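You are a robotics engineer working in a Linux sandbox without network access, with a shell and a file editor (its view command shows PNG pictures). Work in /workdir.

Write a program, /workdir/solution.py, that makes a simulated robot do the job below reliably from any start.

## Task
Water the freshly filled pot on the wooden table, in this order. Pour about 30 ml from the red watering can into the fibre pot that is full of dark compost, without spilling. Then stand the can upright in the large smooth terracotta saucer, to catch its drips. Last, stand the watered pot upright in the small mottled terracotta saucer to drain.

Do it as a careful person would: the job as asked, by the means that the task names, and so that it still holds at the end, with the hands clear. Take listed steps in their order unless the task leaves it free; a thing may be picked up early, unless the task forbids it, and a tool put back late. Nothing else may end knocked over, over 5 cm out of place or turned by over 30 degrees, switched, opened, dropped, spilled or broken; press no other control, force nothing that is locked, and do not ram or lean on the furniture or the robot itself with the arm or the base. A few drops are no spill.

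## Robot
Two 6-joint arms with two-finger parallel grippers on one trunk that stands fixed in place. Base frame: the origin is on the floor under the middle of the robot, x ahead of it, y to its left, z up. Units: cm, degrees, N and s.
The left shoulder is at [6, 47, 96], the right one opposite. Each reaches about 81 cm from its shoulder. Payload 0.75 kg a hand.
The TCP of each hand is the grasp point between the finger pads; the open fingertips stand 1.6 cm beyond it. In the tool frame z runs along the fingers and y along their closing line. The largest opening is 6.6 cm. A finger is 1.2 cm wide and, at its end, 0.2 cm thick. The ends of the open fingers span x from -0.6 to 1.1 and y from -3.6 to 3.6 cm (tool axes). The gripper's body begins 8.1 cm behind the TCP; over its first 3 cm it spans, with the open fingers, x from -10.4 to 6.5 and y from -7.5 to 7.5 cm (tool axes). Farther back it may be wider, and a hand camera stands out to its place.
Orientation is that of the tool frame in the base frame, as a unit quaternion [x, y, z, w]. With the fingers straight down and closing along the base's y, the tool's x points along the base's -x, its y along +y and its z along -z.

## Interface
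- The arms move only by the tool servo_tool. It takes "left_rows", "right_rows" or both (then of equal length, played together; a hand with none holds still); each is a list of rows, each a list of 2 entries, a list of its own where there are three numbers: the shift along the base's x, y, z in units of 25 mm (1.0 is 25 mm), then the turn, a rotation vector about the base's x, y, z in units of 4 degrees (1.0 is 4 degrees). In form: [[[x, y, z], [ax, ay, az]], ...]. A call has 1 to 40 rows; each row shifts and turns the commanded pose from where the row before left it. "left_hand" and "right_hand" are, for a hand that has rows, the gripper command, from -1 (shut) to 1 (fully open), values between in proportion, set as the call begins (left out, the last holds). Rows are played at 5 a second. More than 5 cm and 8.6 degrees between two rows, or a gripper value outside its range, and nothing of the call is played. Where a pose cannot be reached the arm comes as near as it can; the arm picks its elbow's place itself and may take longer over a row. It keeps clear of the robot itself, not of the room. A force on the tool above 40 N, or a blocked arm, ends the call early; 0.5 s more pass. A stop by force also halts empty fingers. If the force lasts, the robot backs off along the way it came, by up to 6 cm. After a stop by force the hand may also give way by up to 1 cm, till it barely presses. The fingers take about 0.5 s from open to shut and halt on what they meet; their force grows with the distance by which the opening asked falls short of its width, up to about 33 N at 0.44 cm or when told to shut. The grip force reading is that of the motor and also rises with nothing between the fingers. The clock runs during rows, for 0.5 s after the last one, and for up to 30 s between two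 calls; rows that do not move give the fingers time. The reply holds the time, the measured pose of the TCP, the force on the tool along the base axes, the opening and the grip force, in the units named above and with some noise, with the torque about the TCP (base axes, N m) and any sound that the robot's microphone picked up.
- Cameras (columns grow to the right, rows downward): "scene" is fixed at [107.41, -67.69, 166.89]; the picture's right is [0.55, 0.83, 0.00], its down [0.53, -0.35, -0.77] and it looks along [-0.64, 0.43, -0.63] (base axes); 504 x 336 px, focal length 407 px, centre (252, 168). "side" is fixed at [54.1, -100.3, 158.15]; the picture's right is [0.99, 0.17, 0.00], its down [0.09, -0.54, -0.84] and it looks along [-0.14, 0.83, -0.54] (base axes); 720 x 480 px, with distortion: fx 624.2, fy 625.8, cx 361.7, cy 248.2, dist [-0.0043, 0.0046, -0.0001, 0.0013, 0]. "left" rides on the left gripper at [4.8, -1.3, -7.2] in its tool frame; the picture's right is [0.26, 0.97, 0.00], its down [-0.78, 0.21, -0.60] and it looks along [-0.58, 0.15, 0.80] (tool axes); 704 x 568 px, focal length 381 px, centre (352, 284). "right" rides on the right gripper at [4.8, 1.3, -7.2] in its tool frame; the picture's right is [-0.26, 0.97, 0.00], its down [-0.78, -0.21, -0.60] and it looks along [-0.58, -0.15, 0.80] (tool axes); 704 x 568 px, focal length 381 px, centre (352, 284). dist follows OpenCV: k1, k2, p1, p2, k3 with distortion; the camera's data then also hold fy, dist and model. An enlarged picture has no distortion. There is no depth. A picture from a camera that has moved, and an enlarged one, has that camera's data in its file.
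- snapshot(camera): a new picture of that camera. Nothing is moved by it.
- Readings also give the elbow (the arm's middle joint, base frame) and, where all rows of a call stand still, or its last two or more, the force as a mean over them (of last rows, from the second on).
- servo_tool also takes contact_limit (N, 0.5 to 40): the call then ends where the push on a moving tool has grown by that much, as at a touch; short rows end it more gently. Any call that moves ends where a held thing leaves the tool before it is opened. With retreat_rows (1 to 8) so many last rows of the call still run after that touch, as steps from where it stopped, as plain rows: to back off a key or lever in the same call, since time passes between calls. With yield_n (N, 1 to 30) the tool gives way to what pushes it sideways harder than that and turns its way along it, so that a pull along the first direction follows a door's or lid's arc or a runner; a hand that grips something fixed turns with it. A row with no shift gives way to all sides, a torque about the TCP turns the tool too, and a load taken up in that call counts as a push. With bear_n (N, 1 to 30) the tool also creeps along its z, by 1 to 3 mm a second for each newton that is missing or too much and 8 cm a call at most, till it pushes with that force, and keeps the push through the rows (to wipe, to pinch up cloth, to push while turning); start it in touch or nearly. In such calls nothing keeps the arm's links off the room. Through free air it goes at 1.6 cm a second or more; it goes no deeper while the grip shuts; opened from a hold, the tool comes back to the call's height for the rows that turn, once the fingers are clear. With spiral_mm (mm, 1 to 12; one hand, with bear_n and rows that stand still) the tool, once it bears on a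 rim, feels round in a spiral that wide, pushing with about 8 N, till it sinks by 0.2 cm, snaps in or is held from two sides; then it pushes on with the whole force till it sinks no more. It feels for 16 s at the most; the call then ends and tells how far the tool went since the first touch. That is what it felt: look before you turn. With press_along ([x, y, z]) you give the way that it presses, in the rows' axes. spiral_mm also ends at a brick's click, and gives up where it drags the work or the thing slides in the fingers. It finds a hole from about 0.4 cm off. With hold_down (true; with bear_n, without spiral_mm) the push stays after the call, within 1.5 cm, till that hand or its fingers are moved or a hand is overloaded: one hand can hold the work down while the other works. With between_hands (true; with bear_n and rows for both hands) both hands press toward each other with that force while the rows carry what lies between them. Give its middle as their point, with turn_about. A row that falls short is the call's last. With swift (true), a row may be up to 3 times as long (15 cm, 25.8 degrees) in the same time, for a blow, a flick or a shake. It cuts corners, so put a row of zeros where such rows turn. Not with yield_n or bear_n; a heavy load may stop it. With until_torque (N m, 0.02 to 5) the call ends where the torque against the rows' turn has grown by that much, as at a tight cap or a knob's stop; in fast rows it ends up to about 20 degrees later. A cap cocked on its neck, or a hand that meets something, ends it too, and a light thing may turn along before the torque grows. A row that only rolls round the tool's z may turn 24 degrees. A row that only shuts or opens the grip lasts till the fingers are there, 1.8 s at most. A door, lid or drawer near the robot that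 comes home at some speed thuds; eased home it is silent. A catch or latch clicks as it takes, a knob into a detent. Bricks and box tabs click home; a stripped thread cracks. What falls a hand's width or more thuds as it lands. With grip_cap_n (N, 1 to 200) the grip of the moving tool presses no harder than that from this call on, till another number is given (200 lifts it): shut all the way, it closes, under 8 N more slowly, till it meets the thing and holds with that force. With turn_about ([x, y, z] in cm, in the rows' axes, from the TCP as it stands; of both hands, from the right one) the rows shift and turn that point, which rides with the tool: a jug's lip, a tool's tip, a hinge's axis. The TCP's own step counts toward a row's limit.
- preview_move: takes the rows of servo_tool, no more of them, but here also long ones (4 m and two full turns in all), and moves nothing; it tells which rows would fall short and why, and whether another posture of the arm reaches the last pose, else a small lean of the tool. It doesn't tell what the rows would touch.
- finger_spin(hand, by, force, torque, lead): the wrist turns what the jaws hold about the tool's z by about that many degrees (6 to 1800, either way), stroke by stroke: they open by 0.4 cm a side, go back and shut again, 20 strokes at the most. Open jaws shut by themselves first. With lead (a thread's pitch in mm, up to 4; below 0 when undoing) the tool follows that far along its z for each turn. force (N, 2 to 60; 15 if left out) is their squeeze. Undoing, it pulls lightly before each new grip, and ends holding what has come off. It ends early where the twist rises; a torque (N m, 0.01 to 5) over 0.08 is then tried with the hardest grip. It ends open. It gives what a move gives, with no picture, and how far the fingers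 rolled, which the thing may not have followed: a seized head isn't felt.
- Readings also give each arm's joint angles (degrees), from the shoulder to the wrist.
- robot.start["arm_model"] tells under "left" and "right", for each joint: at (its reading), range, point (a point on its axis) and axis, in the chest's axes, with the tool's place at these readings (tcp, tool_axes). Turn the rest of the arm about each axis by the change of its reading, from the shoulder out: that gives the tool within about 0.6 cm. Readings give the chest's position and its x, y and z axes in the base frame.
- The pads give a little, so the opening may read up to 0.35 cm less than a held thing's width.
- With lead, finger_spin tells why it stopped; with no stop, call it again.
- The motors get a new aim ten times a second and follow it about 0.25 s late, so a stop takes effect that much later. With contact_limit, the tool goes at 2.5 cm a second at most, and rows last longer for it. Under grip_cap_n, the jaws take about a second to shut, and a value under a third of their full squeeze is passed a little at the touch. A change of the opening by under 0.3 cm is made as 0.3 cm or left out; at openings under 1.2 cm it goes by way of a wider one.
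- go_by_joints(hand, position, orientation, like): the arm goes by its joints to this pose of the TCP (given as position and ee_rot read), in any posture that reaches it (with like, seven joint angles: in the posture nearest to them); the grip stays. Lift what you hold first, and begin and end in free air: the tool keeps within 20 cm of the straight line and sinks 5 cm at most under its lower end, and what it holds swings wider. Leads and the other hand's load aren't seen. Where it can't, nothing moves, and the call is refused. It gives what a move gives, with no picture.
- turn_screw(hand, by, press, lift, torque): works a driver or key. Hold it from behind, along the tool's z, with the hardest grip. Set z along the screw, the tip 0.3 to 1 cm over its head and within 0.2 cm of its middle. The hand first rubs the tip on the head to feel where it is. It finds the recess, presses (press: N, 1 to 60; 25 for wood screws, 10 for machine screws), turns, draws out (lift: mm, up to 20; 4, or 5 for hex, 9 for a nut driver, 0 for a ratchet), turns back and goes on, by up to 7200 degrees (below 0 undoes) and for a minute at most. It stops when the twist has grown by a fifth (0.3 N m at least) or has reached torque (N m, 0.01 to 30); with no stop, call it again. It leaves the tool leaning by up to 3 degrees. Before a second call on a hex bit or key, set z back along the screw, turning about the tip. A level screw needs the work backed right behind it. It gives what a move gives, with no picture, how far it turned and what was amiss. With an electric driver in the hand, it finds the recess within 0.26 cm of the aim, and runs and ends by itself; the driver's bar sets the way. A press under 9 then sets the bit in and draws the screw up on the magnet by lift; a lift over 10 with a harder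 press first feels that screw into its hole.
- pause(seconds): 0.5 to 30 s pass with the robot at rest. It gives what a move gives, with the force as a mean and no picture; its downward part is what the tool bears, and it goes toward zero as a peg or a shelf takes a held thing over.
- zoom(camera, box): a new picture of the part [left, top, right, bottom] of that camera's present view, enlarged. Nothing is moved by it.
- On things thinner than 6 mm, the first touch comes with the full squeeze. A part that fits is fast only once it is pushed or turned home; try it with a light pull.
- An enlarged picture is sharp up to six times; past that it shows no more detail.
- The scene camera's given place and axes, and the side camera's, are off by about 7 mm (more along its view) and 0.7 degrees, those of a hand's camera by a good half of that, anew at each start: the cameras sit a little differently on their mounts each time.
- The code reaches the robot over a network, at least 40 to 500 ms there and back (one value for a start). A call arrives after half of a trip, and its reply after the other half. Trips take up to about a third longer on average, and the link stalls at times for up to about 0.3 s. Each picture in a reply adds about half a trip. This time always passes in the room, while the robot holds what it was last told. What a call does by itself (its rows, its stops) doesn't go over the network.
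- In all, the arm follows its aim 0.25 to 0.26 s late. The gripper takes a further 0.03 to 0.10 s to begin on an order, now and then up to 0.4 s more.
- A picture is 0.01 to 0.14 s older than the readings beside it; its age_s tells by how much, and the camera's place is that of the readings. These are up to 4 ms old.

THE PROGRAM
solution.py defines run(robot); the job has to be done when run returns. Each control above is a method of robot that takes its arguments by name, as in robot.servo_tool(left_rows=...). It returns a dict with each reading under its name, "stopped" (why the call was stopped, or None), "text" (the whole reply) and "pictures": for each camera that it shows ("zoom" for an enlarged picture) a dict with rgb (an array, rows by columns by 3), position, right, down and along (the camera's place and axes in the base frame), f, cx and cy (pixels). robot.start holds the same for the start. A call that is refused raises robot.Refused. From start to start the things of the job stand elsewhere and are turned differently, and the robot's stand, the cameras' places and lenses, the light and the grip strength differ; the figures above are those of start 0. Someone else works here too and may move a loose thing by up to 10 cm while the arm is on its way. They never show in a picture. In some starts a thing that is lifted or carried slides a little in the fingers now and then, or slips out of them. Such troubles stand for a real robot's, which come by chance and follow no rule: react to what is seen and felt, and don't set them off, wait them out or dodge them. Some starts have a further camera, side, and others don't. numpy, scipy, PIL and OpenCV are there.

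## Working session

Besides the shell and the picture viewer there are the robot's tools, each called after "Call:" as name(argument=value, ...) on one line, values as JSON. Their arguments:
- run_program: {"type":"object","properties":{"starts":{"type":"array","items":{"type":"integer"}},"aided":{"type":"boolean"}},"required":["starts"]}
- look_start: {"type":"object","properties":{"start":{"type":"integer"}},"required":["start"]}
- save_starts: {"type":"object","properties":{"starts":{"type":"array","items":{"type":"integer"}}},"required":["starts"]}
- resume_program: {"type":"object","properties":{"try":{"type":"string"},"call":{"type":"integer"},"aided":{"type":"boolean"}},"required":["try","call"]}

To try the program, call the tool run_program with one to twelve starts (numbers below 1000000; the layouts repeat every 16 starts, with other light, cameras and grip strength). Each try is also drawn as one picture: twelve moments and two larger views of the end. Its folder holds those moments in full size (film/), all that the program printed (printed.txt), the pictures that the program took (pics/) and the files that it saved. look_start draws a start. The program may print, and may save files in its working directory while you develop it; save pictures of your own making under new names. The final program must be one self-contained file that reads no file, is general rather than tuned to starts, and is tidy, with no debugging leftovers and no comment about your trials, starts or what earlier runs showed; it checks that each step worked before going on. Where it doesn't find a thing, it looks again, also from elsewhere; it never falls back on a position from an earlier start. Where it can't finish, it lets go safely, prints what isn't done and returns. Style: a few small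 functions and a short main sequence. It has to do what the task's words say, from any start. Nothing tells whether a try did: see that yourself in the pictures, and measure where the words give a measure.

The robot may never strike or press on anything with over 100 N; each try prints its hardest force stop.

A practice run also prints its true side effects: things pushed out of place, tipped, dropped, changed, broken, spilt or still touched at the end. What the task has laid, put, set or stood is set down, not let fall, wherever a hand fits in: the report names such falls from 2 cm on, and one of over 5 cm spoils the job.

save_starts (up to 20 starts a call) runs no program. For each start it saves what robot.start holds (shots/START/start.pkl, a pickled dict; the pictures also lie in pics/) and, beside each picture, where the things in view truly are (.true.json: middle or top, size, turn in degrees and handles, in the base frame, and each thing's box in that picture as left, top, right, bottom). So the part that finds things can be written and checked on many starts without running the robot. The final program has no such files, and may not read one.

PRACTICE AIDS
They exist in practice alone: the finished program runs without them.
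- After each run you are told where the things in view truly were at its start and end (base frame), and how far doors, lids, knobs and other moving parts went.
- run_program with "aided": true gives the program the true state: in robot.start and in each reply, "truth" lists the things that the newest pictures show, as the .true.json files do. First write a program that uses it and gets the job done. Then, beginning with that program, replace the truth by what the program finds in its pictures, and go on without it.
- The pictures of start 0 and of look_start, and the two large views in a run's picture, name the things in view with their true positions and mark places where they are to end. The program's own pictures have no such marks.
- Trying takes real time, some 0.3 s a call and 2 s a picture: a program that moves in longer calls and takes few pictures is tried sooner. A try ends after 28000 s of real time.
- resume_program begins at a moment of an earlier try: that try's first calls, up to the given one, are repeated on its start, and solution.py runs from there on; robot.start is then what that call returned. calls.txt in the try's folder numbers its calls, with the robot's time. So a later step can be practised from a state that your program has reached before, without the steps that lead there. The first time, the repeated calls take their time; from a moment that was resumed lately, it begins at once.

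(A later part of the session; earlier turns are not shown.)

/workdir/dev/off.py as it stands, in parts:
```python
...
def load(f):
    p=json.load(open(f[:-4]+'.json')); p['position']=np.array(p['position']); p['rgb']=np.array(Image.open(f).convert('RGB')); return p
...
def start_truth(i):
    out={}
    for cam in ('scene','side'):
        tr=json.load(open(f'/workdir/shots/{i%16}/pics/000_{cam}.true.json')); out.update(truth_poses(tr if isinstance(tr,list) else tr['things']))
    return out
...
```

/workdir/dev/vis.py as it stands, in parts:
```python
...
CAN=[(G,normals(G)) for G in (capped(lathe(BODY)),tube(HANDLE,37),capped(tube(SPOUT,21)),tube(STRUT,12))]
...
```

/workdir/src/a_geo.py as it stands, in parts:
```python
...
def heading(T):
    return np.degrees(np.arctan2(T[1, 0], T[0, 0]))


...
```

```bash
cd /workdir; cat src/c_see.py
```

```text
# ---------------------------------------------------------------- seeing

class View:
    """A picture together with its camera."""

    def __init__(self, picture, mount_error=(0, 0, 0)):
        self.axes = np.array([picture[key] for key in ('right', 'down', 'along')], float)
        self.eye = picture['position'] + np.dot(mount_error, self.axes)
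        self.f, self.centre = picture['f'], np.array([picture['cx'], picture['cy']])
        self.rgb = cv2.GaussianBlur(np.asarray(picture['rgb'], np.float32), (0, 0), 0.7)
        self.shape = self.rgb.shape[:2]
        logs = np.log(cv2.GaussianBlur(self.rgb, (0, 0), 0.7) + 6)
        self.light, self.tint = logs[..., 1], logs[..., ::2] - logs[..., 1:2]
        self.grey = self.off_tint((0, 0)) < 0.22

    def depth(self, points):
        return (points - self.eye) @ self.axes[2]

    def project(self, points):
        p = (points - self.eye) @ self.axes.T
        return self.centre + self.f * p[..., :2] / np.maximum(p[..., 2:], 0.1)

    def ray(self, pixels):
        p = (np.asarray(pixels) - self.centre) / self.f
        return unit(p @ self.axes[:2] + self.axes[2])

    def at_height(self, pixels, z):
        ray = self.ray(pixels)
        return self.eye + ray * (z - self.eye[2]) / ray[..., 2:]

    def holds(self, pixels, margin=4):
        return np.all((pixels > margin) & (pixels < np.array(self.shape[::-1]) - margin), axis=-1)

    def cover(self, grids, T):
        """The mask of what the surfaces cover at pose T."""
        mask = np.zeros(self.shape, np.uint8)
        for grid in grids:
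            pixels = np.round((np.clip(self.project(carry(T, grid)), -9e3, 9e3) - 0.5) * 8).astype(np.int32)
            for i in range(len(grid) - 1):
                cv2.fillConvexPoly(mask, cv2.convexHull(pixels[i:i + 2].reshape(-1, 2)), 1, 8, 3)
        return mask

    def off_tint(self, tint):
        return np.linalg.norm(self.tint - np.float32(tint), axis=2)

    def coloured(self, thing):
        """The mask of what has the thing's colour."""
        if thing is CAN:
            return self.tint.sum(2) > 0.55
        if thing is POT:
            smooth = cv2.blur(self.tint, (3, 3))
            return (self.light < 3.85) & (smooth[..., 0] - smooth[..., 1] > 0.25) & (smooth[..., 0] < 0.6)
        return (self.off_tint(thing.tint) < 0.15) & (self.light > 3.8)


def sample(layer, pixels):
    return map_coordinates(layer, [pixels[..., 1] - 0.5, pixels[..., 0] - 0.5], order=1, mode='nearest')


def on_picture(view, points, outward):
    """The points' pixels, and the outward directions there."""
    pixels = view.project(points)
    return pixels, unit(view.project(points + 0.01 * outward) - pixels)


def outline(view, thing, T):
    """Points of the thing's outline at pose T, and the surface normals there."""
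    eye, found = carry(inv(T), view.eye), []
    for grid, n in thing.surfaces:
        data = np.dstack([grid, n, np.sum(n * (grid - eye), 2)])
        for a, b in ((data, np.roll(data, -1, 1)), (data[:-1], data[1:])):
            grazing = a[..., 6] * b[..., 6] < 0
            a, b = a[grazing], b[grazing]
            found.append(a + (b - a) * a[:, 6:] / (a[:, 6:] - b[:, 6:]))
    found = np.concatenate(found)
    points, outward = carry(T, found[:, :3]), found[:, 3:6] @ T[:3, :3].T
    pixels, n = on_picture(view, points, outward)
    free = sample(view.cover([grid for grid, _ in thing.surfaces], T), pixels + 2.5 * n) == 0
    return points[free], outward[free]


def line_edge(view, points):
    """A line's points, and its normals across the view, to the right of the way it runs."""
    return points, unit(np.cross(points - view.eye, np.gradient(points, axis=0)))


def near_rim(view, T):
    """The pot's rim where it cuts off the view of the compost."""
    points, outward = line_edge(view, carry(T, oval(POT_MOUTH, POT_MOUTH, POT_TOP, 60)))
    near = np.sum(unit(points - points.mean(0)) * unit(view.eye - points), 1) > -0.1
    return points[near], outward[near]


def finger_ends(view, T):
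    """The edges of the open fingers' ends, for the tool at pose T."""
    lines = [line_edge(view, carry(T, np.linspace(a, b, 14)[1:-1][::side] * [1, side, 1]))
             for a, b in zip(FINGER_END, FINGER_END[1:]) for side in (1, -1)]
    return tuple(np.concatenate(part) for part in zip(*lines))


def contours(view, thing, T):
    """The thing's kinds of edge: where they lie at a pose, and a layer that falls outward across them."""
    whole = functools.partial(outline, view, thing)
    if thing is CAN:
        return [(whole, view.rgb @ np.float32([1, -2, 1]))]
    hidden = np.where(cv2.dilate(np.uint8(view.coloured(CAN)), np.ones((5, 5))), np.nan, 0)
    if thing is POT:
        wall = (view.cover([POT.surfaces[0][0]], T) > view.cover(POT.patch, T)) & (view.light > 3.6) & ~view.grey
        tint = np.median(view.tint[wall], 0) if wall.any() else POT.tint
        return [(whole, hidden - 200 * view.off_tint(tint)),
                (functools.partial(near_rim, view), hidden - 60 * view.light)]
    shine = cv2.GaussianBlur(cv2.dilate(view.rgb[..., 0], np.ones((7, 7))), (0, 0), 3) + 20
    return [(whole, hidden + cv2.GaussianBlur(view.rgb @ np.float32([200, -320, 80]), (0, 0), 0.7) / shine)]


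def edge_offsets(layer, pixels, n, reach):
    """How far along n the layer falls most steeply, and whether that is a clear edge."""
    s = np.arange(-reach - 1, reach + 1.01, 0.5)
    values = sample(layer, pixels[:, None] + s[:, None] * n[:, None])
    fall, s = np.nan_to_num(values[:, :-4] - values[:, 4:]) / 2, s[2:-2]
    best = np.argmax(fall * np.exp(-0.5 * (s / reach) ** 2), 1)
    inner = np.clip(best, 1, len(s) - 2)
    a, b, c = (fall[np.arange(len(best)), inner + k] for k in (-1, 0, 1))
    fine = np.clip(0.5 * (a - c) / np.minimum(a - 2 * b + c, -1e-6), -1, 1)
    return s[inner] + 0.5 * fine, (b > 5) & (best == inner)


def edge_misfit(view, kinds, T, reach):
    """For each edge point: its offset in pixels, that offset's slope against a move of the pose,
    whether a clear edge was found, and whether anything stands in the way."""
    parts = []
    for where, layer in kinds:
        points, outward = where(T)
        pixels, n = on_picture(view, points, outward)
        offset, clear = edge_offsets(layer, pixels, n, reach)
        slope = np.stack([np.sum((view.project(points + 0.01 * e) - pixels) * n, 1) * 100 for e in np.eye(3)], 1)
        inside = view.holds(pixels)
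        blocked = ~inside | np.isnan(sample(layer, pixels)) | (sample(np.uint8(view.grey), pixels - 2 * n) > 0)
        parts.append((offset, np.c_[slope, np.radians(np.cross(points - T[:3, 3], slope))], clear & inside, blocked))
    return (np.concatenate(part) for part in zip(*parts))


def fit_edges(view, kinds, guess, slack, px_per_cm):
    """The pose at which the edges match the picture, and the share of them that do.

    slack: how far x, y, z and the turns about them may well be from the guess.
    """
    T, stiffness = guess, 1 / np.array(slack) ** 2
    for reach in np.maximum(np.array([1.2, 0.9, 0.6, 0.45, 0.3, 0.2, 0.15, 0.15]) * px_per_cm, 2.5).round():
        offset, slope, clear, blocked = edge_misfit(view, kinds, T, reach)
        if clear.sum() < 12:
            return guess, 0.0
        weight = clear / (1 + (offset / (0.3 * reach)) ** 2) / (0.5 * reach) ** 2
        change = np.linalg.solve(slope.T @ (slope * weight[:, None]) + np.diag(stiffness),
                                 slope.T @ (weight * offset) + stiffness * np.concatenate(step_between(T, guess)))
        T = stepped(T, change[:3], change[3:])
    matched = clear & (abs(offset) < max(1.2, 0.08 * px_per_cm))
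    return T, matched.sum() / max(np.sum(matched | ~blocked), 0.5 * len(offset))


def fit(view, thing, guess, slack):
    depth = view.depth(carry(guess, thing.middle))
    if depth < 5 or not view.cover(thing.patch, guess).any():
        return guess, 0.0
    return fit_edges(view, contours(view, thing, guess), guess, slack, view.f / depth)


def slide_onto(view, thing, T, reach):
    """Pose T moved across the view, by up to reach, onto the best patch of the thing's colour."""
    middle = carry(T, thing.patch[0].mean((0, 1)))
    px_per_cm = view.f / max(view.depth(middle), 5)
    pad, patch = int(reach * px_per_cm) + 1, np.float32(view.cover(thing.patch, T))
    if patch.sum() < 9:
        return T
    band = np.ones((int(0.4 * px_per_cm) * 2 + 3,) * 2)
    inner, outer = patch - cv2.erode(patch, band), cv2.dilate(patch, band) - patch
    x, y, w, h = cv2.boundingRect(np.uint8(patch + outer))
    template = (patch / patch.sum() + (0.5 * inner - outer) / max(outer.sum(), 1))[y:y + h, x:x + w]
    field = np.pad(np.float32(view.coloured(thing)), pad)[y:y + h + 2 * pad, x:x + w + 2 * pad]
    best = np.array(cv2.minMaxLoc(cv2.matchTemplate(field, template, cv2.TM_CCORR))[3]) - pad
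    ray = view.ray(view.project(middle) + best)
    return shift(*view.eye + ray * view.depth(middle) / (ray @ view.axes[2]) - middle) @ T


def guesses(view, thing):
    """Poses on the table at which the thing may stand, the likeliest first."""
    mask, found = np.uint8(view.coloured(thing)), []
    _, labels, stats, centres = cv2.connectedComponentsWithStats(cv2.morphologyEx(mask, cv2.MORPH_OPEN, np.ones((3, 3))))
    height = thing.patch[0][..., 2].mean()
    for label in 1 + np.flatnonzero(stats[1:, 4] > 25):
        place = view.at_height(centres[label], thing.rest + height) - height * UP
        if view.depth(place) < 8 or np.any(place[:2] < WORK_AREA[0]) or np.any(place[:2] > WORK_AREA[1]):
            continue
        if not 0.25 < stats[label, 4] / max(view.cover(thing.patch, shift(*place)).sum(), 1) < 3:
            continue
        for angle in range(0, 360, 15) if thing is CAN else [0]:
            T = slide_onto(view, thing, shift(*place) @ turn(z=angle), 0.3 * thing.size[0])
            patch, blob = view.cover(thing.patch, T) > 0, labels == label
            found.append((np.sum(patch & (mask > 0)) / np.sum(patch | blob), T))
    return [T for share, T in sorted(found, key=lambda item: -item[0])[:3] if share > 0.3]


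# ---------------------------------------------------------------- the water in the can

def outside_cavity(points):
    """Above zero for points, in the can's frame, that lie beyond its inner wall."""
    length, width = (np.interp(points[..., 2], CAN_BODY[2:, 0], CAN_BODY[2:, k] - 0.15) for k in (1, 2))
    return np.hypot(points[..., 0] / length, points[..., 1] / width) - 1


CELL = 0.2
CAVITY = np.mgrid[-5.9:6:CELL, -4.1:4.2:CELL, 0.3:10:CELL].reshape(3, -1).T
CAVITY = CAVITY[outside_cavity(CAVITY) < 0]


def volume_below(up, level):
    """The ml that the can holds below a plane given in its own frame."""
    return CELL ** 3 * np.clip((level - CAVITY @ up) / CELL + 0.5, 0, 1).sum()


def tilt_for(volume, head):
    """The tilt at which that much water stands head cm above the lip."""
    def excess(tilt):
        up = turn(y=-tilt)[:3, 2]
        return volume_below(up, up @ CAN_LIP + head) - volume
    return brentq(excess, 0, 85, xtol=0.02)


def waterline(view, can):
    """Points, in the can's frame, where the water seen through the filling hole meets the wall."""
    hole = view.cover([lathe([[CAN_MOUTH - 0.1, 3.15, 2.1], [CAN_MOUTH, 3.15, 2.1]])], can)
    water = np.uint8(view.tint[..., 0] < 0.35)
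    row, column = np.nonzero((water > cv2.erode(water, np.ones((3, 3)))) & (hole > 0))
    slope = np.gradient(cv2.GaussianBlur(np.float32(water), (0, 0), 2))
    pixels, n = np.c_[column, row] + 0.5, unit(1e-9 - np.c_[slope[1][row, column], slope[0][row, column]])
    offset, clear = edge_offsets(view.rgb @ np.float32([-1, 1, 1]), pixels, n, 3)
    eye, rays = carry(inv(can), view.eye), view.ray(pixels + offset[:, None] * n)[clear] @ can[:3, :3]
    near = (CAN_MOUTH - eye[2]) / rays[:, 2:]
    for half in 10 * 0.5 ** np.arange(14):
        near += half * (outside_cavity(eye + (near + half) * rays) < 0)[:, None]
    return eye + near * rays


def water_plane(points, up, slack):
    """The water's normal and level in the can's frame; the normal is within slack degrees of up."""
    def on_plane(normal):
        height = points @ normal
        close = abs(height[:, None] - height) < 0.08
        return close[close.sum(1).argmax()]
    if len(points) < 25:
        raise Setback('the waterline does not show')
    normal = max((turn(y=angle)[:3, :3] @ up for angle in np.linspace(-2, 2, 13) * slack),
                 key=lambda n: on_plane(n).sum())
    stiffness = 0.3 / np.radians(slack) ** 2 * 0.1 ** 2
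    for _ in range(3):
        spread = points[on_plane(normal)] - points[on_plane(normal)].mean(0)
        normal = unit(np.linalg.solve(spread.T @ spread / stiffness + np.eye(3), up))
    line = points[on_plane(normal)]
    if len(line) < 20 or np.ptp(line[:, 0]) < 1.5:
        raise Setback('the waterline does not show')
    return normal, np.median(line @ normal)
```

```bash
cd /workdir; cat dev/kin.py dev/vis.py dev/arm2.py
```

```text
import numpy as np, pickle, time
from scipy.spatial.transform import Rotation as Rot

def unit(v):
    v=np.asarray(v,float); return v/np.linalg.norm(v)
def rotv(v): return Rot.from_rotvec(v).as_matrix()
def logr(R): return Rot.from_matrix(R).as_rotvec()
def pose(R,p):
    T=np.eye(4); T[:3,:3]=R; T[:3,3]=p; return T
def inv(T): return pose(T[:3,:3].T,-T[:3,:3].T@T[:3,3])
def rod(a,ang):
    K=np.array([[0,-a[2],a[1]],[a[2],0,-a[0]],[-a[1],a[0],0]])
    return np.eye(3)+np.sin(ang)*K+(1-np.cos(ang))*K@K
REAL=[0,1,3,4,5,6]
class Kin:
    def __init__(s,start,hand):
        m=start['arm_model'][hand]
        s.at=np.array(m['at'])[REAL]; s.axis=np.array([unit(m['axis'][i]) for i in REAL])
        s.point=np.array(m['point'])[REAL]+start['chest position']; s.range=np.array(m['range'])[REAL]
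        u,_,vt=np.linalg.svd(np.array(m['tool_axes']).T)
        s.T0=pose(u@vt,np.array(m['tcp'])+start['chest position'])
    def fk(s,q,full=False):
        T=np.eye(4); ax=[];pt=[]
        for a,p,d in zip(s.axis,s.point,np.radians(q-s.at)):
            ax.append(T[:3,:3]@a); pt.append(T[:3,:3]@p+T[:3,3])
            R=rod(a,d); T=T@pose(R,p-R@p)
        T=T@s.T0
        return (T,np.array(ax),np.array(pt)) if full else T
    def ik(s,T,q,it=60):
        q=np.array(q,float)
        for _ in range(it):
            F,ax,pt=s.fk(q,True)
            e=np.r_[T[:3,3]-F[:3,3],20*logr(T[:3,:3]@F[:3,:3].T)]
            if np.linalg.norm(e)<0.02: break
            J=np.vstack([np.cross(ax,F[:3,3]-pt).T,20*ax.T])
            d=np.degrees(J.T@np.linalg.solve(J@J.T+0.5*np.eye(6),e))
            q=np.clip(q+d*min(1,20/np.abs(d).max()),s.range[:,0],s.range[:,1])
        return q,np.linalg.norm(e)
def tool_rot(z,y):
    z=unit(z); y=unit(np.asarray(y,float)-z*np.dot(y,z)); return np.c_[np.cross(y,z),y,z]
import cv2
from scipy.interpolate import CubicSpline
from scipy.ndimage import map_coordinates
def rings(c,u,v,n=24):
    t=np.linspace(0,2*np.pi,n,endpoint=False)
    return c[:,None]+np.cos(t)[:,None]*u[:,None]+np.sin(t)[:,None]*v[:,None]
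def tube(knots,n):
    k=np.array(knots,float); s=np.linspace(0,len(k)-1,n)
    sp=CubicSpline(np.arange(len(k)),k); q=sp(s); d=sp(s,1)[:,:2]; d/=np.linalg.norm(d,axis=1)[:,None]
    z=np.zeros(n)
    return rings(np.c_[q[:,0],z,q[:,1]],np.c_[-d[:,1],z,d[:,0]]*q[:,2:3],np.c_[z,-q[:,3],z])
def lathe(k,n=48):
    k=np.array(k,float); z=np.zeros(len(k))
    return rings(np.c_[z,z,k[:,0]],np.c_[k[:,1],z,z],np.c_[z,k[:,-1],z],n)
def capped(G,e=0.03):
    c=G.mean(1); d0=unit(c[0]-c[1]); d1=unit(c[-1]-c[-2])
    def sh(g,c,d,f,h): return (c+(g-c)*f+d*h)[None]
    return np.concatenate([sh(G[0],c[0],d0,.9,e),sh(G[0],c[0],d0,.97,e),G,sh(G[-1],c[-1],d1,.97,e),sh(G[-1],c[-1],d1,.9,e)])
def normals(G):
    a=np.roll(G,-1,1)-np.roll(G,1,1); d=np.diff(G,axis=0); d/=np.linalg.norm(d,axis=2,keepdims=True)
    b=np.concatenate([d[:1],d[1:]+d[:-1],d[-1:]])
    N=np.cross(a,b); N/=np.linalg.norm(N,axis=2,keepdims=True)
    m=len(G)//2
    return N*np.sign(np.sum(N[m]*(G[m]-G[m].mean(0))))
BODY=[[0.0, 5.62, 3.75], [0.15, 5.89, 4.05], [0.5, 5.99, 4.13], [2.0, 5.92, 4.08], [4.0, 5.85, 4.04], [6.0, 5.79, 4.0], [7.2, 5.74, 3.98], [8.0, 5.56, 3.84], [9.0, 4.87, 3.38], [10.0, 4.15, 2.88], [10.52, 3.84, 2.7], [11.03, 3.71, 2.59], [11.16, 3.69, 2.58]]
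HANDLE=[[3.38, 10.53, 0.45, 0.68], [2.69, 13.07, 0.5, 0.77], [1.38, 15.18, 0.51, 0.75], [-1.0, 16.02, 0.57, 0.72], [-3.68, 15.51, 0.53, 0.74], [-5.9, 13.63, 0.5, 0.78], [-7.36, 10.6, 0.51, 0.76], [-7.73, 7.19, 0.5, 0.77], [-7.03, 4.41, 0.52, 0.75], [-5.71, 2.31, 0.54, 0.76]]
SPOUT=[[5.09, 2.94, 1.71, 1.32], [9.0, 5.61, 1.01, 0.91], [12.07, 8.54, 0.75, 0.72], [14.67, 11.69, 0.59, 0.59], [16.5, 14.12, 0.57, 0.56]]
STRUT=[[3.4, 10.56, 0.5, 0.23], [11.71, 9.37, 0.51, 0.23]]
CAN=[(G,normals(G)) for G in (capped(lathe(BODY)),tube(HANDLE,37),capped(tube(SPOUT,21)),tube(STRUT,12))]
TIP=np.array([16.5,0,14.12])
def tf(T,X): return np.asarray(X)@T[:3,:3].T+T[:3,3]
def render(parts,T,pic):
    m=np.zeros(pic['rgb'].shape[:2],np.uint8)
    for G,_ in parts:
        X=tf(T,G); front=((X-pic['position'])@pic['along']).min(1)>1
        u=((np.clip(proj(pic,X),-2e4,2e4)-.5)*8).round().astype(np.int32)
        for i in np.flatnonzero(front[1:]&front[:-1]):
            cv2.fillConvexPoly(m,cv2.convexHull(u[i:i+2].reshape(-1,2)),1,8,3)
    return m
def outline(parts,T,pic):
    eye=tf(inv(T),pic['position']); pts=[]
    for G,N in parts:
        s=np.sum(N*(G-eye),2); A=np.concatenate([G,N,s[...,None]],2)
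        for a,b in ((A,np.roll(A,-1,1)),(A[:-1],A[1:])):
            k=a[...,6]*b[...,6]<0; a,b=a[k],b[k]; pts.append(a+(b-a)*(a[:,6:]/(a[:,6:]-b[:,6:])))
    pts=np.concatenate(pts); X=tf(T,pts[:,:3]); u=proj(pic,X); n=proj(pic,X+0.01*pts[:,3:6]@T[:3,:3].T)-u; n/=np.linalg.norm(n,axis=1)[:,None]
    m=render(parts,T,pic); o=u+2.0*n; H,W=m.shape
    ok=(o[:,0]>4)&(o[:,0]<W-4)&(o[:,1]>4)&(o[:,1]<H-4)&((X-pic['position'])@pic['along']>1)
    ok[ok]=m[o[ok,1].astype(int),o[ok,0].astype(int)]==0
    return X[ok],u[ok],n[ok]
def redness(rgb):
    f=rgb.astype(np.float32); return cv2.GaussianBlur(f[...,0]+f[...,2]-2*f[...,1],(0,0),0.7)
def red_mask(rgb):
    r=cv2.GaussianBlur(rgb.astype(np.float32),(0,0),0.7)+4; return (np.log(r[...,0]*r[...,2]/r[...,1]**2)>0.65)
def edges(F,u,n,reach,least=6):
    s=np.arange(-reach-1,reach+1.01,0.5)
    p=u[:,None]+s[None,:,None]*n[:,None]-.5
    v=map_coordinates(F,[p[...,1],p[...,0]],order=1,mode='nearest')
    g=(v[:,:-4]-v[:,4:])/2; s=s[2:-2]
    k=np.argmax(g*np.exp(-.5*(s/reach)**2),1); kk=np.clip(k,1,len(s)-2); r=np.arange(len(k))
    a,b,c=g[r,kk-1],g[r,kk],g[r,kk+1]
    d=s[kk]+.5*np.clip(.5*(a-c)/np.minimum(a-2*b+c,-1e-6),-1,1)
    return d,(b>least)&(k==kk)
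def fit(parts,T,pic,F,reaches=(24,16,12,8,6,4,3,2,2),sp=3.0,sr=8.0):
    T0=T.copy()
    for reach in reaches:
        X,u,n=outline(parts,T,pic); d,ok=edges(F,u,n,reach); c=X.mean(0)
        G=np.stack([np.sum((proj(pic,X+1e-3*e)-u)*n,1)/1e-3 for e in np.eye(3)],1)
        A=np.c_[G,np.cross(X-T[:3,3],G)]; w=ok/(1+(d/(reach*.3))**2)/(reach*.5)**2
        pr=np.r_[[1/sp**2]*3,[1/np.radians(sr)**2]*3]; e=np.r_[T0[:3,3]-T[:3,3],logr(T0[:3,:3]@T[:3,:3].T)]
        s=np.linalg.solve(A.T@(A*w[:,None])+np.diag(pr),A.T@(w*d)+pr*e)
        T=pose(rotv(s[3:])@T[:3,:3],T[:3,3]+s[:3])
    return T,np.mean(ok&(abs(d)<1)),len(d)
def swing_onto(parts,T,pic,seg,pad=70):
    m=render(parts,T,pic).astype(np.float32)[::2,::2]; seg=seg.astype(np.float32)[::2,::2]; pad//=2
    res=cv2.matchTemplate(np.pad(seg,pad),m,cv2.TM_CCORR); dy,dx=2*(np.array(np.unravel_index(res.argmax(),res.shape))-pad)
    v,u=np.nonzero(m); c=2*np.array([u.mean(),v.mean()])
    a,b=ray(pic,c),ray(pic,c+[dx,dy]); R=rotv(np.cross(a,b))
    return pose(R,pic['position']-R@pic['position'])@T
def ray(p,u):
    u=np.asarray(u,float); d=p['along']+(u[...,:1]-p['cx'])/p['f']*p['right']+(u[...,1:]-p['cy'])/p['f']*p['down']
    return d/np.linalg.norm(d,axis=-1,keepdims=True)
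def see_can(T,pic):
    return fit(CAN,swing_onto(CAN,T,pic,red_mask(pic['rgb'])),pic,redness(pic['rgb']))
def truth_can(r):
    t=thing(r,'watering')
    return pose(rotv([0,0,np.radians(t['yaw'])]),np.array(t['centre'])-[0,0,8.3])@pose(rotv([0,0,np.pi]),[4.35,0,0])
def show(T): return f"{T[:3,3].round(2)} ypr {Rot.from_matrix(T[:3,:3]).as_euler('ZYX',degrees=True).round(2)}"
HS=CubicSpline(np.arange(len(HANDLE)),np.array(HANDLE)[:,:2])
def grasp(s,side,flip,lean=0.,down=0.):
    """tool pose in the can frame"""
    p=HS(s); t=-unit(HS(s,1)); t=np.array([t[0],0,t[1]]); n=np.array([-t[2],0,t[0]])
    z=np.array([0,side,0.]); y=n*flip
    R=tool_rot(z,y); R=rotv(t*np.radians(-down)*side)@rotv(n*np.radians(-lean)*side)@R
    return pose(R,[p[0],0,p[1]])
def all_ik(k,T):
    """closed-form postures, elbow up"""
    w=T[:3,3]-20*T[:3,2]-k.point[1]; sg=np.sign(k.axis[0][2])
    az=np.arctan2(w[1],w[0]); r=np.hypot(w[0],w[1]); d=np.hypot(r,w[2]); a=np.hypot(5.955,30); b=30; off=np.arctan2(5.955,30)
    c=(d*d-a*a-b*b)/(2*a*b)
    if c>=1: return []
    bend=np.arccos(c); q2=np.arctan2(r,w[2])-np.arctan2(b*np.sin(bend),a+b*np.cos(bend))-off; q3=bend+off
    M=(rotv([0,0,az])@rotv([0,q2+q3,0])).T@T[:3,:3]
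    out=[]
    for s in (1,-1):
        q5=s*np.arccos(np.clip(M[2,2],-1,1)); q4=np.arctan2(s*M[1,2],s*M[0,2]); q6=np.arctan2(s*M[2,1],-s*M[2,0])
        q=np.degrees([sg*az,q2,q3,sg*q4,q5,sg*q6])
        if np.all(q>k.range[:,0]) and np.all(q<k.range[:,1]): out.append(q)
    return out
def seven(q): return [float(v) for v in np.insert(q,2,0)]
def joints_to(arm,T,q):
    arm.r=arm.robot.go_by_joints(hand=arm.hand,position=T[:3,3].tolist(),orientation=Rot.from_matrix(T[:3,:3]).as_quat().tolist(),like=seven(q)); arm.cmd=T.copy()
    return arm.r
def shift(x=0,y=0,z=0): return pose(np.eye(3),[x,y,z])
SAG=np.array([0,.185,.10,.5,.4,.4]); RUB=np.array([0,.095,.07,.05,.05,.05]); STICK=np.array([.11,.36,.18,.15,.15,.12])
YIELD=np.array([0,.45,.2,1.,1.,1.])
class Arm:
    def __init__(s,robot,hand):
        s.robot=robot;s.hand=hand;s.r=robot.start;s.cmd=measured(s.r,hand); s.k=Kin(s.r,hand)
        s.aim=s.q; s.way=np.zeros(6); s.trim=np.zeros(6); s.load=(0,np.zeros(3))
    @property
    def T(s): return measured(s.r,s.hand)
    @property
    def q(s): return np.array(s.r[s.hand+'_joint angles'])[REAL]
    def near(s,T,q=None):
        q=s.aim if q is None else q
        qs=all_ik(s.k,T)
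        return min(qs,key=lambda x:abs(x-q).max()) if qs else None
    def lead(s,q):
        T,ax,pt=s.k.fk(q,True)
        def tq(m,p,last): return m*.0981*np.einsum('ij,ij->i',ax,np.cross(p-pt,[0,0,-1.]))*(np.arange(6)<=last)
        own=tq(.8,pt[1]+.67*(pt[2]-pt[1]),1)+tq(.7,(pt[2]+pt[4])/2,2)+tq(.9,pt[4]+9*T[:3,2],4)
        ld=tq(s.load[0],tf(T,s.load[1]),5)
        return -SAG*own-YIELD*ld+s.way*(STICK+RUB*abs(own+ld))+s.trim
    def play(s,qs,still=1,grip=None,**kw):
        rows=[]
        for q in qs:
            d=q-s.aim; s.way=np.where(abs(d)>.02,np.sign(d),s.way); s.aim=q
            T=s.k.fk(q+s.lead(q)); rows+=rows_between(s.cmd,T,4.9,8.5); s.cmd=T
        rows+=[[[0,0,0],[0,0,0]]]*still
        if grip is not None: kw[s.hand+'_hand']=grip
        for i in range(0,len(rows),40):
            s.r=s.robot.servo_tool(**{s.hand+'_rows':rows[i:i+40]},**kw)
            why=s.r['stopped'] or [v for k,v in s.r.items() if 'out of reach' in k]
            if why: raise RuntimeError(str(why))
        return s.r
    def line(s,T,step=1.5,turn=4.0,about=(0,0,0)):
        A=s.k.fk(s.aim)@shift(*about); B=T@shift(*about); dp=B[:3,3]-A[:3,3]; dr=logr(B[:3,:3]@A[:3,:3].T)
        n=max(1,int(np.ceil(max(np.linalg.norm(dp)/step,np.degrees(np.linalg.norm(dr))/turn)))); q=s.aim; qs=[]
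        for f in np.arange(1,n+1)/n:
            q=s.near(pose(rotv(dr*f)@A[:3,:3],A[:3,3]+dp*f)@shift(*-np.array(about)),q); qs.append(q)
        return qs
    def go(s,T,step=1.5,turn=4.0,about=(0,0,0),**kw): return s.play(s.line(T,step,turn,about),**kw)
    def swing(s,q,step=5.0,**kw):
        n=max(1,int(np.ceil((abs(q-s.aim)*[2,2,2,1,1,1]).max()/step)))
        return s.play([s.aim+(q-s.aim)*f for f in np.arange(1,n+1)/n],**kw)
    def jump(s,q):
        s.way=np.sign(q-s.aim); s.aim=q; s.trim[:]=0; qc=q+s.lead(q); joints_to(s,s.k.fk(qc),qc)
    def err(s):
        T=s.T; D=s.k.fk(s.aim); return (T[:3,3]-D[:3,3]).round(2), np.degrees(logr(T[:3,:3]@D[:3,:3].T)).round(2)
    def settle(s,tol=.2,n=3):
        for _ in range(n):
            if np.linalg.norm(s.err()[0])<tol: break
            e=s.aim-s.q; big=abs(e)>np.array([.1,.12,.15,.4,.4,.4]); s.trim+=e*big; s.way=np.where(big,np.sign(e),s.way)
            s.play([s.aim])
CAM={'left':pose(tool_rot([-0.58,0.15,0.80],[-0.78,0.21,-0.60]),[4.8,-1.3,-7.2]),'right':pose(tool_rot([-0.58,-0.15,0.80],[-0.78,-0.21,-0.60]),[4.8,1.3,-7.2])}
def view_poses(arm,target,dist,az,el):
    d=np.array([np.cos(np.radians(az))*np.cos(np.radians(el)),np.sin(np.radians(az))*np.cos(np.radians(el)),-np.sin(np.radians(el))])
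    for roll in range(0,360,15):
        T=pose(tool_rot(d,[0,0,1])@rotv([0,0,np.radians(roll)]),target-dist*d)@inv(CAM[arm.hand])
        for q in all_ik(arm.k,T): yield roll,T,q
def can_pose(tip,az,tilt):
    R=rotv([0,0,np.radians(az)])@rotv([0,np.radians(tilt),0]); return pose(R,tip-R@TIP)
HAND=np.array([[0,0,0,1.5],[0,0,-3,3],[0,0,-6,3.5],[0,5.5,-9.6,2.6],[0,-5.5,-9.6,2.6],[0,0,-10,3.5],[4.3,0,-9.3,2.7],[-4.5,0,-10.5,2.5],[-8,0,-10.3,3.0],[0,0,-14.5,3.8],[0,0,-19.5,4]])
OPEN=np.array([[0,3.4,0,1.6],[0,-3.4,0,1.6],[0,4.3,-4.5,2.2],[0,-4.3,-4.5,2.2]])
CANBALLS=np.array([[-2.3,0,3.5,4.6],[2.3,0,3.5,4.6],[0,0,8,4.6],[-6.5,0,7,2.5],[-6,0,12,2.3],[-2,0,14.5,2.3],[2,0,13.5,2.3],[8.5,0,6,2.6],[11.5,0,8.5,1.8],[14,0,11,1.6],[16,0,13.5,1.3]])
def balls(T,B): return np.c_[tf(T,B[:,:3]),B[:,3]]
def arm_balls(k,q,opened=True):
    T,_,pt=k.fk(q,True); f=np.linspace(0,1,6)[:-1,None]
    return np.vstack([balls(T,np.vstack([HAND,OPEN]) if opened else HAND),np.c_[pt[2]+(pt[4]-pt[2])*f,np.full(5,3.5)]])
def gap(A,B): return (np.linalg.norm(A[:,None,:3]-B[None,:,:3],axis=2)-A[:,None,3]-B[None,:,3]).min()
def sight(eye,pts,B):
    d=pts-eye; L=np.linalg.norm(d,axis=1)[:,None]; d=d/L; c=B[:,:3]-eye; t=np.clip(d@c.T,0,L)
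    return (np.linalg.norm(d[:,None]*t[...,None]-c,axis=2)-B[:,3]).min(1)
def free_map(hand):
    m=np.ones((568,704),np.uint8); m[[0,-1]]=0; m[:,[0,-1]]=0
    cv2.fillPoly(m,[np.array([(0,190),(226,170),(230,205),(40,568),(0,568)]),np.array([(468,232),(453,265),(508,568),(704,568),(704,375)])],0)
    return cv2.distanceTransform(m if hand=='left' else m[:,::-1].copy(),cv2.DIST_L2,3)
def plan_view(arm,eyes,pts,others,blockers=None,seed=0):
    rng=np.random.default_rng(seed); free=free_map(arm.hand); best=None
    for eye,cost0 in eyes:
        if blockers is not None: cost0=cost0+np.clip(1-sight(eye,pts,blockers),0,2).mean()*6
        d=pts-eye; d=unit((d/np.linalg.norm(d,axis=1)[:,None]).mean(0))
        for _ in range(12):
            R=tool_rot(d,rng.normal(size=3))@rotv([rng.uniform(-.35,.15),rng.normal(0,.08),0]); T=pose(R,eye)@inv(CAM[arm.hand])
            c=(pts-eye)@R; u=np.clip(381*c[:,:2]/c[:,2:]+[352,284],0,[703,567]).astype(int)
            cost=cost0+np.clip(1-free[u[:,1],u[:,0]]/45,0,1).mean()*8
            if best and cost>best[0]: continue
            for q in all_ik(arm.k,T):
                if q[2]<28 or abs(q[4])<15 or min((q-arm.k.range[:,0]).min(),(arm.k.range[:,1]-q).min())<6: continue
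                B=arm_balls(arm.k,q); g=gap(B,others)
                if g<2.5 or (B[:,2]-B[:,3]).min()<96: continue
                c2=cost+abs(q-arm.aim).max()/200+max(0,5-g)*.3+(q[4]*arm.aim[4]<0)*.3
                if best is None or c2<best[0]: best=(c2,q,eye,u,g)
    return best
def level_eyes(C,n=500,seed=0):
    rng=np.random.default_rng(seed)
    for _ in range(n):
        lat,fwd,d=rng.choice([-1,1])*rng.uniform(24,42),rng.uniform(-20,15),rng.uniform(18,34)
        v=unit([np.tan(np.radians(fwd)),np.tan(np.radians(lat)),1])
        yield tf(C,v*d+[0,0,11.1]),((abs(lat)-32)/8)**2+((fwd+0)/15)**2+(d-18)/16
```

```bash
cd /workdir; cat dev/off.py dev/p5.py dev/p9.py dev/base.py dev/mkres.py; cat dev/p10.py | head -80
```

```text
import sys,json,glob,pickle,time
from PIL import Image
exec(''.join(open(f).read() for f in sorted(glob.glob('/workdir/src/*.py'))))
np.set_printoptions(suppress=True,linewidth=200,precision=2)
def load(f):
    p=json.load(open(f[:-4]+'.json')); p['position']=np.array(p['position']); p['rgb']=np.array(Image.open(f).convert('RGB')); return p
def truth_poses(tr):
    out={}
    for t in tr:
        c=np.array(t['centre']); n=t['name']
        if 'watering' in n: out[CAN]=shift(*c-[0,0,8.3])@turn(z=t['yaw']+180)@shift(-4.35)
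        if 'filled' in n: out[POT]=shift(*c-[0,0,2.97])
        if 'saucer' in n: out[LARGE_SAUCER if t['size'][0]>13 else SMALL_SAUCER]=shift(c[0],c[1],85)
    return out
def start_truth(i):
    out={}
    for cam in ('scene','side'):
        tr=json.load(open(f'/workdir/shots/{i%16}/pics/000_{cam}.true.json')); out.update(truth_poses(tr if isinstance(tr,list) else tr['things']))
    return out
def show(T): return f"{T[:3,3].round(2)} ypr {Rotation.from_matrix(T[:3,:3]).as_euler('ZYX',degrees=True).round(1)}"
def draw(im,view,thing,T,col=(0,255,255)):
    for where,layer in contours(view,thing,T):
        X,o=where(T); u,n=on_picture(view,X,o); d,ok=edge_offsets(layer,u,n,3)
        for a,k in zip(u,ok&(abs(d)<1.5)): cv2.circle(im,tuple((a-.5).round().astype(int)),1,col if k else (255,0,255),-1)
    return im
np.set_printoptions(suppress=True,linewidth=200,precision=2)
def run(robot):
    s=robot.start; a=Arm(robot,'right'); k=a.k; b=Arm(robot,'left')
    C=truth_can(s); print('true',show(C)); pot=np.array(thing(s,'filled')['centre'])+[0,0,2.95]
    def scene(C): 
        p=zoom_on(robot,'scene',s['pictures']['scene'],tf(C,[4,0,8]),13)['pictures']['zoom']; return see_can(C,p)
    off=C[:3,3]-scene(C)[0][:3,3]; print('scene off',off)
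    best=[(abs(q[3])+abs(q[5]),side,q) for side in (1,-1) for q in all_ik(k,C@grasp(3.7,side,side))]
    _,side,q=min(best,key=lambda b:b[0]); g=grasp(3.7,side,side); print(side,q)
    P=shift(z=8)@C@g@shift(z=-14)
    a.jump(a.near(P,q)); print(a.q,a.aim)
    def look(tag):
        r=robot.snapshot(camera='right'); p=r['pictures']['right']
        T,sc,n=see_can(C,p); print(tag,'t',a.r['time'],'err',*a.err(),'seen',show(T),round(sc,2),n)
        return T
    a.go(C@g@shift(z=-12)); E=look('12')
    a.go(E@g@shift(z=-5)); a.settle(); E=look('5')
    a.play([],grip=0.15,still=3); print(a.r['right_grip_width'])
    a.go(E@g@shift(z=0.3),step=.7); print(a.err()); a.settle(); look('0')
    zoom_on(robot,'scene',s['pictures']['scene'],tf(C,[0,0,14]),7)
    r=a.play([],still=5,grip=-1); print(r['right_grip_width'],r['right_grasp_force'],a.err()); print(thing(r,'watering'))
    a.load=(0.35,tf(inv(g),[0.5,0,3.5]))
    r=a.go(shift(z=4)@k.fk(a.aim),step=.7); print(a.err(),a.q-a.aim,r['right_grip_width']); a.settle();print(a.err(),a.trim); print(thing(a.r,'watering'))
    def where(C):
        T,sc,n=scene(C); T=shift(*off)@T; print('  can',show(T),round(sc,2),'tip',tf(T,TIP),'inhand',show(inv(a.T)@T)); return T
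    C=where(shift(z=4)@C); H=inv(C)@a.T
    robot.snapshot(camera='right')
    az=0 if side==1 else 110
    tip=pot+[0,0,11.5]
    a.go(can_pose(tip,az,0)@H); print(a.err(),a.q-a.aim); a.settle()
    C=where(a.T@inv(H)); H=inv(C)@a.T
    vs=[(abs(q[3])+abs(q[5])*.3,roll,T,q) for roll,T,q in view_poses(b,pot+[0,0,2],22,-60,25) if T[2,3]>97]
    _,roll,T,q=min(vs,key=lambda v:v[0]); print(roll,q,T[:3,3]); b.jump(q)
    for tilt,h in ((12,8),(24,4.5)):
        a.go(can_pose(pot+[0,0,h],az,tilt)@H,step=.7,turn=1.5); print(a.err(),a.q-a.aim); a.settle()
        C=where(a.T@inv(H)); H=inv(C)@a.T
    a.go(can_pose(pot+[0,0,4.5],az,24)@H,step=.7,turn=1.5);a.settle(); C=where(a.T@inv(H))
    robot.snapshot(camera='left');robot.snapshot(camera='right')
    pickle.dump((a.aim,a.way,a.trim,a.load,a.cmd,H,off,b.aim,b.cmd),open('state.pkl','wb'))
np.set_printoptions(suppress=True,linewidth=200,precision=2)
def level_eyes(C,n=500,seed=0):
    rng=np.random.default_rng(seed)
    for _ in range(n):
        lat,fwd,d=rng.choice([-1,1])*rng.uniform(18,36),rng.uniform(-20,15),rng.uniform(18,34)
        v=unit([np.tan(np.radians(fwd)),np.tan(np.radians(lat)),1])
        yield tf(C,v*d+[0,0,11.1]),((abs(lat)-25)/5)**2+((fwd+0)/15)**2+(d-18)/16
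def run(robot):
    s=robot.start; s['arm_model']=START['arm_model']
    for k_,v in LAST.items(): s.setdefault(k_,v)
    a=Arm(robot,'right'); k=a.k; b=Arm(robot,'left')
    a.aim,a.way,a.trim,a.load,a.cmd,H,off,b.aim,b.cmd=STATE
    pot=np.array([58.7,5.4,92.4]); az=-15; tip=pot+[4,-7,3.5]
    C=can_pose(tip,az,33); qa=a.near(C@H); print(qa)
    t=np.linspace(0,2*np.pi,8,endpoint=False)
    pts=np.vstack([tf(C,np.c_[3.7*np.cos(t),2.6*np.sin(t),11.1+0*t]),tf(C,[TIP,[9,0,5.6],[0,4,1],[0,-4,1]]),tip+np.c_[3*np.cos(t),3*np.sin(t),-3.5+0*t][::2]])
    R=arm_balls(k,qa,False)
    v=plan_view(b,level_eyes(C),pts,np.vstack([R,balls(C,CANBALLS)]),R); print(v[:3],v[4],tf(inv(C),v[2]))
    b.go(shift(0,6,8)@b.k.fk(b.aim))
    a.go(can_pose(tip+[0,0,1],az,28)@H,step=.7,turn=2); a.settle()
    b.jump(v[1]); a.r=b.r
    p=robot.snapshot(camera='left')['pictures']['left']
    E,sc,n=see_can(a.T@inv(H),p); print(show(E),sc,n); H2=inv(E)@a.T
    def shots(tag):
        z=robot.snapshot(camera='left')['pictures']['left']
        T,sc,n=fit(CAN,a.T@inv(H2),z,redness(z['rgb']))
        for i in range(1):
            X,u=waterline(T,z); up=T[2,:3]; h=X@up
            w=np.linalg.lstsq(np.c_[X[:,:2],np.ones(len(X))],h,rcond=None)[0]
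            print(tag,a.r['time'],show(T),round(sc,2),len(X),'h %.3f sd %.3f'%(np.median(h),h.std()),'V %.1f'%volume(up,np.median(h)),w[:2].round(3))
            if 0:
                z=zoom_on(robot,'left',p,tf(E,[1,0,10]),9)['pictures']['zoom']; T,sc,n=fit(CAN,T,z,redness(z['rgb']),(6,4,3,2,2))
    shots(28)
    for tilt,dz in ((32,0),(39,0)):
        a.go(can_pose(tip+[0,0,dz],az,tilt)@H,step=.7,turn=2); shots(tilt)
    for i in range(3): a.r=robot.pause(seconds=.5); shots('hold')
    a.go(can_pose(tip+[0,0,1],az,28)@H,step=.7,turn=3); shots(28)
    a.r=robot.pause(seconds=2); shots('hold')

def measured(r,hand):
    return pose(Rot.from_quat(r[hand+'_ee_rot']).as_matrix(),r[hand+'_position'])
def rows_between(A,B,step=2.5,turn=6.0):
    dp=B[:3,3]-A[:3,3]; dr=np.degrees(logr(B[:3,:3]@A[:3,:3].T))
    n=max(1,int(np.ceil(max(np.linalg.norm(dp)/step,np.linalg.norm(dr)/turn))))
    return [[list(dp/n/2.5),list(dr/n/4)]]*n
class Arm:
    def __init__(s,robot,hand):
        s.robot=robot;s.hand=hand;s.r=robot.start;s.cmd=measured(s.r,hand)
    def go(s,T,step=2.5,turn=6.0,still=0,grip=None,**kw):
        rows=rows_between(s.cmd,T,step,turn)+[[[0,0,0],[0,0,0]]]*still
        if grip is not None: kw[s.hand+'_hand']=grip
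        for i in range(0,len(rows),40):
            s.r=s.robot.servo_tool(**{s.hand+'_rows':rows[i:i+40]},**kw)
            if s.r['stopped']: print('STOP',s.r['stopped']); s.cmd=s.T; return s.r
        s.cmd=T.copy(); return s.r
    @property
    def T(s): return measured(s.r,s.hand)
    def err(s):
        T=s.T; return (T[:3,3]-s.cmd[:3,3]).round(2), np.degrees(logr(T[:3,:3]@s.cmd[:3,:3].T)).round(2)
def proj(p,X):
    d=np.asarray(X,float)-p['position']; z=d@p['along']
    return np.stack([p['cx']+p['f']*(d@p['right'])/z,p['cy']+p['f']*(d@p['down'])/z],-1)
def zoom_on(robot,cam,pic,X,half):
    u=proj(pic,X); h=pic['f']*half/np.dot(np.array(X)-pic['position'],pic['along'])
    H,W=pic['rgb'].shape[:2]
    return robot.zoom(camera=cam,box=[float(u[0]-h*W/H),float(u[1]-h),float(u[0]+h*W/H),float(u[1]+h)])
def thing(r,name,size=None):
    for t in r['truth']:
        if name in t['name'] and (size is None or abs(t['size'][0]-size)<1): return t
import sys,pickle,base64
run,start,prog=sys.argv[1:4]
st=pickle.load(open(f'shots/{start}/start.pkl','rb'))
out=''.join(open(f'dev/{n}.py').read() for n in ('kin','base','vis','arm2','lev'))
last={k:v for k,v in st.items() if k not in('pictures','text')}
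out+='import base64\nSTATE=pickle.loads(base64.b64decode(%r))\nSTART=LAST=pickle.loads(base64.b64decode(%r))\n'%(base64.b64encode(open(f'runs/{run}/state.pkl','rb').read()),base64.b64encode(pickle.dumps(last)))
open('solution.py','w').write(out+open(f'dev/{prog}.py').read())
np.set_printoptions(suppress=True,linewidth=200,precision=2)
def look_from(arm,eye,target):
    best=None
    for roll in range(0,360,15):
        T=pose(tool_rot(target-eye,[0,0,1])@rotv([0,0,np.radians(roll)])@rotv([-.25,0,0]),eye)@inv(CAM[arm.hand])
        for q in all_ik(arm.k,T):
            c=abs(q-arm.aim).sum()
            if q[2]>25 and (best is None or c<best[0]): best=(c,q)
    arm.jump(best[1]); arm.robot.snapshot(camera=arm.hand)
def run(robot):
    s=robot.start; a=Arm(robot,'right'); b=Arm(robot,'left')
    print(a.k.range,b.k.range)
    pickle.dump(s['truth'],open('truth.pkl','wb'))
    pot=np.array(thing(s,'filled')['centre']); big=np.array(thing(s,'saucer',15)['centre']); small=np.array(thing(s,'saucer',11.2)['centre'])
    for X,h in ((big,12),(small,10),(pot,7)): zoom_on(robot,'scene',s['pictures']['scene'],X,h)
    home=b.aim.copy()
    look_from(b,np.array([40,2,120.]),big)
    az=np.radians(-25); d=np.array([np.cos(az),np.sin(az),0]); p=np.radians(42)
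    R=tool_rot(d*np.cos(p)-[0,0,np.sin(p)],np.cross([0,0,1],d))
    q=min(all_ik(b.k,pose(R,pot-12*d+[0,0,16])),key=lambda q:abs(q[3])); print(q); b.jump(q)
    for back,up in ((12,8),(8,4)):
        b.go(pose(R,pot-back*d+[0,0,up])); robot.snapshot(camera='left'); print(b.aim)
    b.go(pose(R,small-12*d+[0,0,16])); robot.snapshot(camera='left')
    look_from(a,np.array([45,-2,118.]),small)
```

View /workdir/start0/pics/000_side.png

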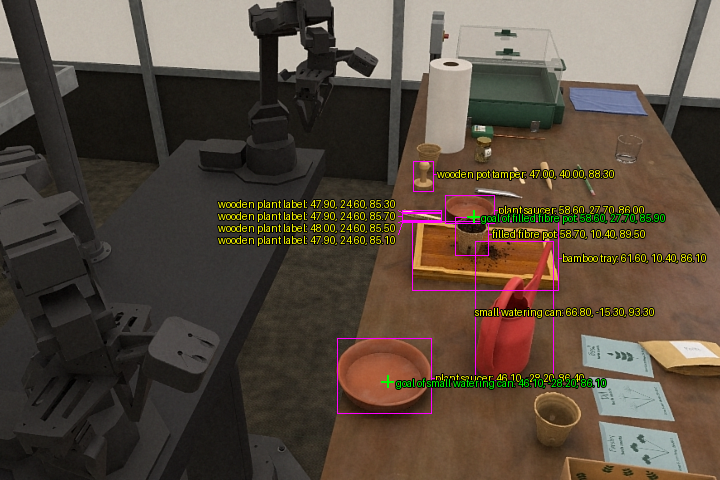

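```bash
cd /workdir; cat > dev/t15.py <<'E'
exec(open('dev/off.py').read())
for i in range(16):
    t=start_truth(i)
    st=pickle.load(open(f'shots/{i}/start.pkl','rb'))
    print(i,'can',t[CAN][:2,3],round(heading(t[CAN])),'pot',t[POT][:2,3],'L',t[LARGE_SAUCER][:2,3],'S',t[SMALL_SAUCER][:2,3],list(st['pictures']),np.array(st['chest position']), np.array(st['arm_model']['left']['point'][1]))
tr=json.load(open('shots/3/pics/000_scene.true.json'))
for t in (tr if isinstance(tr,list) else tr['things']): print(t['name'],t['centre'],t['size'],t['yaw'])
print(st['arm_model']['left']); print(st['arm_model']['right'])
print({k:v for k,v in st.items() if k not in('pictures','arm_model','text')})
E
python3 dev/t15.py; cat runs/017_start1/calls.txt | head -30; nproc
```

```text
0 can [ 65.03 -19.27] 66 pot [58.7 10.4] L [ 46.1 -28.2] S [58.6 27.7] ['scene', 'right', 'left', 'side'] [-0.    0.   95.99] [ 6. 47.  0.]
1 can [55.23 -9.74] -73 pot [48.7 10.5] L [ 38.4 -19.8] S [51.5 29.1] ['scene', 'right', 'left', 'side'] [-0.02  0.   96.01] [ 6. 47.  0.]
2 can [ 67.28 -29.23] 95 pot [53.7  0.4] L [ 42.4 -20.1] S [57.3 19.3] ['scene', 'right', 'left', 'side'] [-0.   -0.01 96.01] [ 6. 47.  0.]
3 can [ 62.   -20.95] -90 pot [58.7  5.4] L [ 46.9 -25.2] S [61.5 24.6] ['scene', 'right', 'left', 'side'] [-0.01  0.01 95.98] [ 6. 47.  0.]
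4 can [ 57.   -20.95] -90 pot [53.7  5.4] L [ 42.4 -19.8] S [60.2 25.3] ['scene', 'right', 'left', 'side'] [-0.01 -0.01 96.  ] [ 6. 47.  0.]
5 can [ 59.12 -16.26] -77 pot [53.7  5.5] L [ 42.6 -13.9] S [55. 23.] ['scene', 'right', 'left', 'side'] [ 0. -0. 96.] [ 6. 47.  0.]
6 can [ 62.   -25.95] -90 pot [58.7  0.5] L [ 46.5 -32.6] S [64.1 18.8] ['scene', 'right', 'left', 'side'] [-0.   -0.01 96.01] [ 6. 47.  0.]
7 can [ 57.   -15.95] -90 pot [53.7 10.5] L [ 41.8 -17.6] S [61.6 30.6] ['scene', 'right', 'left', 'side'] [ 0.02  0.01 95.99] [ 6. 47.  0.]
8 can [ 52.   -15.95] -90 pot [48.7 10.4] L [38.8 -8.9] S [53.7 28.2] ['scene', 'right', 'left', 'side'] [ 0.01 -0.   96.  ] [ 6. 47.  0.]
9 can [ 60.02 -19.85] 166 pot [53.7  0.4] L [ 42.4 -35.7] S [55. 18.] ['scene', 'right', 'left', 'side'] [-0.   -0.02 95.99] [ 6. 47.  0.]
10 can [ 62.   -20.95] -90 pot [58.7  5.4] L [ 46.8 -20.6] S [59.7 24. ] ['scene', 'right', 'left', 'side'] [-0.    0.   95.99] [ 6. 47.  0.]
11 can [ 53.42 -19.04] 77 pot [48.7 10.5] L [ 37.2 -19.2] S [52.5 28.2] ['scene', 'right', 'left', 'side'] [-0. -0. 96.] [ 6. 47.  0.]
12 can [ 57.   -20.95] -90 pot [53.7  5.4] L [ 42.8 -19.7] S [53.8 24.2] ['scene', 'right', 'left', 'side'] [ 0.  0. 96.] [ 6. 47.  0.]
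13 can [ 62.   -20.95] -90 pot [58.7  5.4] L [ 48.8 -22.6] S [60. 23.] ['scene', 'right', 'left', 'side'] [-0.    0.01 95.99] [ 6. 47.  0.]
14 can [ 62.   -25.95] -90 pot [58.7  0.5] L [ 46.1 -30.6] S [61.5 19.9] ['scene', 'right', 'left', 'side'] [ 0.01 -0.01 95.98] [ 6. 47.  0.]
15 can [ 64.97 -24.77] 114 pot [53.7  5.4] L [ 40.4 -28.5] S [56.2 24.2] ['scene', 'right', 'left', 'side'] [ 0.    0.02 96.01] [ 6. 47.  0.]
small watering can [62.0, -25.3, 93.3] [25.2, 8.2, 16.6] 90.0
filled fibre pot [58.7, 5.4, 89.5] [6.2, 6.2, 5.9] 136.0
plant saucer [46.9, -25.2, 86.4] [15.0, 15.0, 2.8] 77.0
plant saucer [61.5, 24.6, 86.0] [11.2, 11.2, 2.1] 8.0
1 0.2 s zoom
2 0.6 s zoom
3 1.1 s zoom
4 3.1 s go_by_joints
5 3.4 s snapshot
6 6.2 s go_by_joints
7 8.4 s servo_tool
8 8.7 s snapshot
9 10.6 s servo_tool
10 10.8 s snapshot
11 14.9 s servo_tool
12 15.2 s snapshot
13 18.1 s go_by_joints
14 18.4 s snapshot
2Traceback (most recent call last):
  File "/workdir/dev/t15.py", line 7, in <module>
    for t in (tr if isinstance(tr,list) else tr['things']): print(t['name'],t['centre'],t['size'],t['yaw'])
                                                                                        ~^^^^^^^^
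KeyError: 'size'
```

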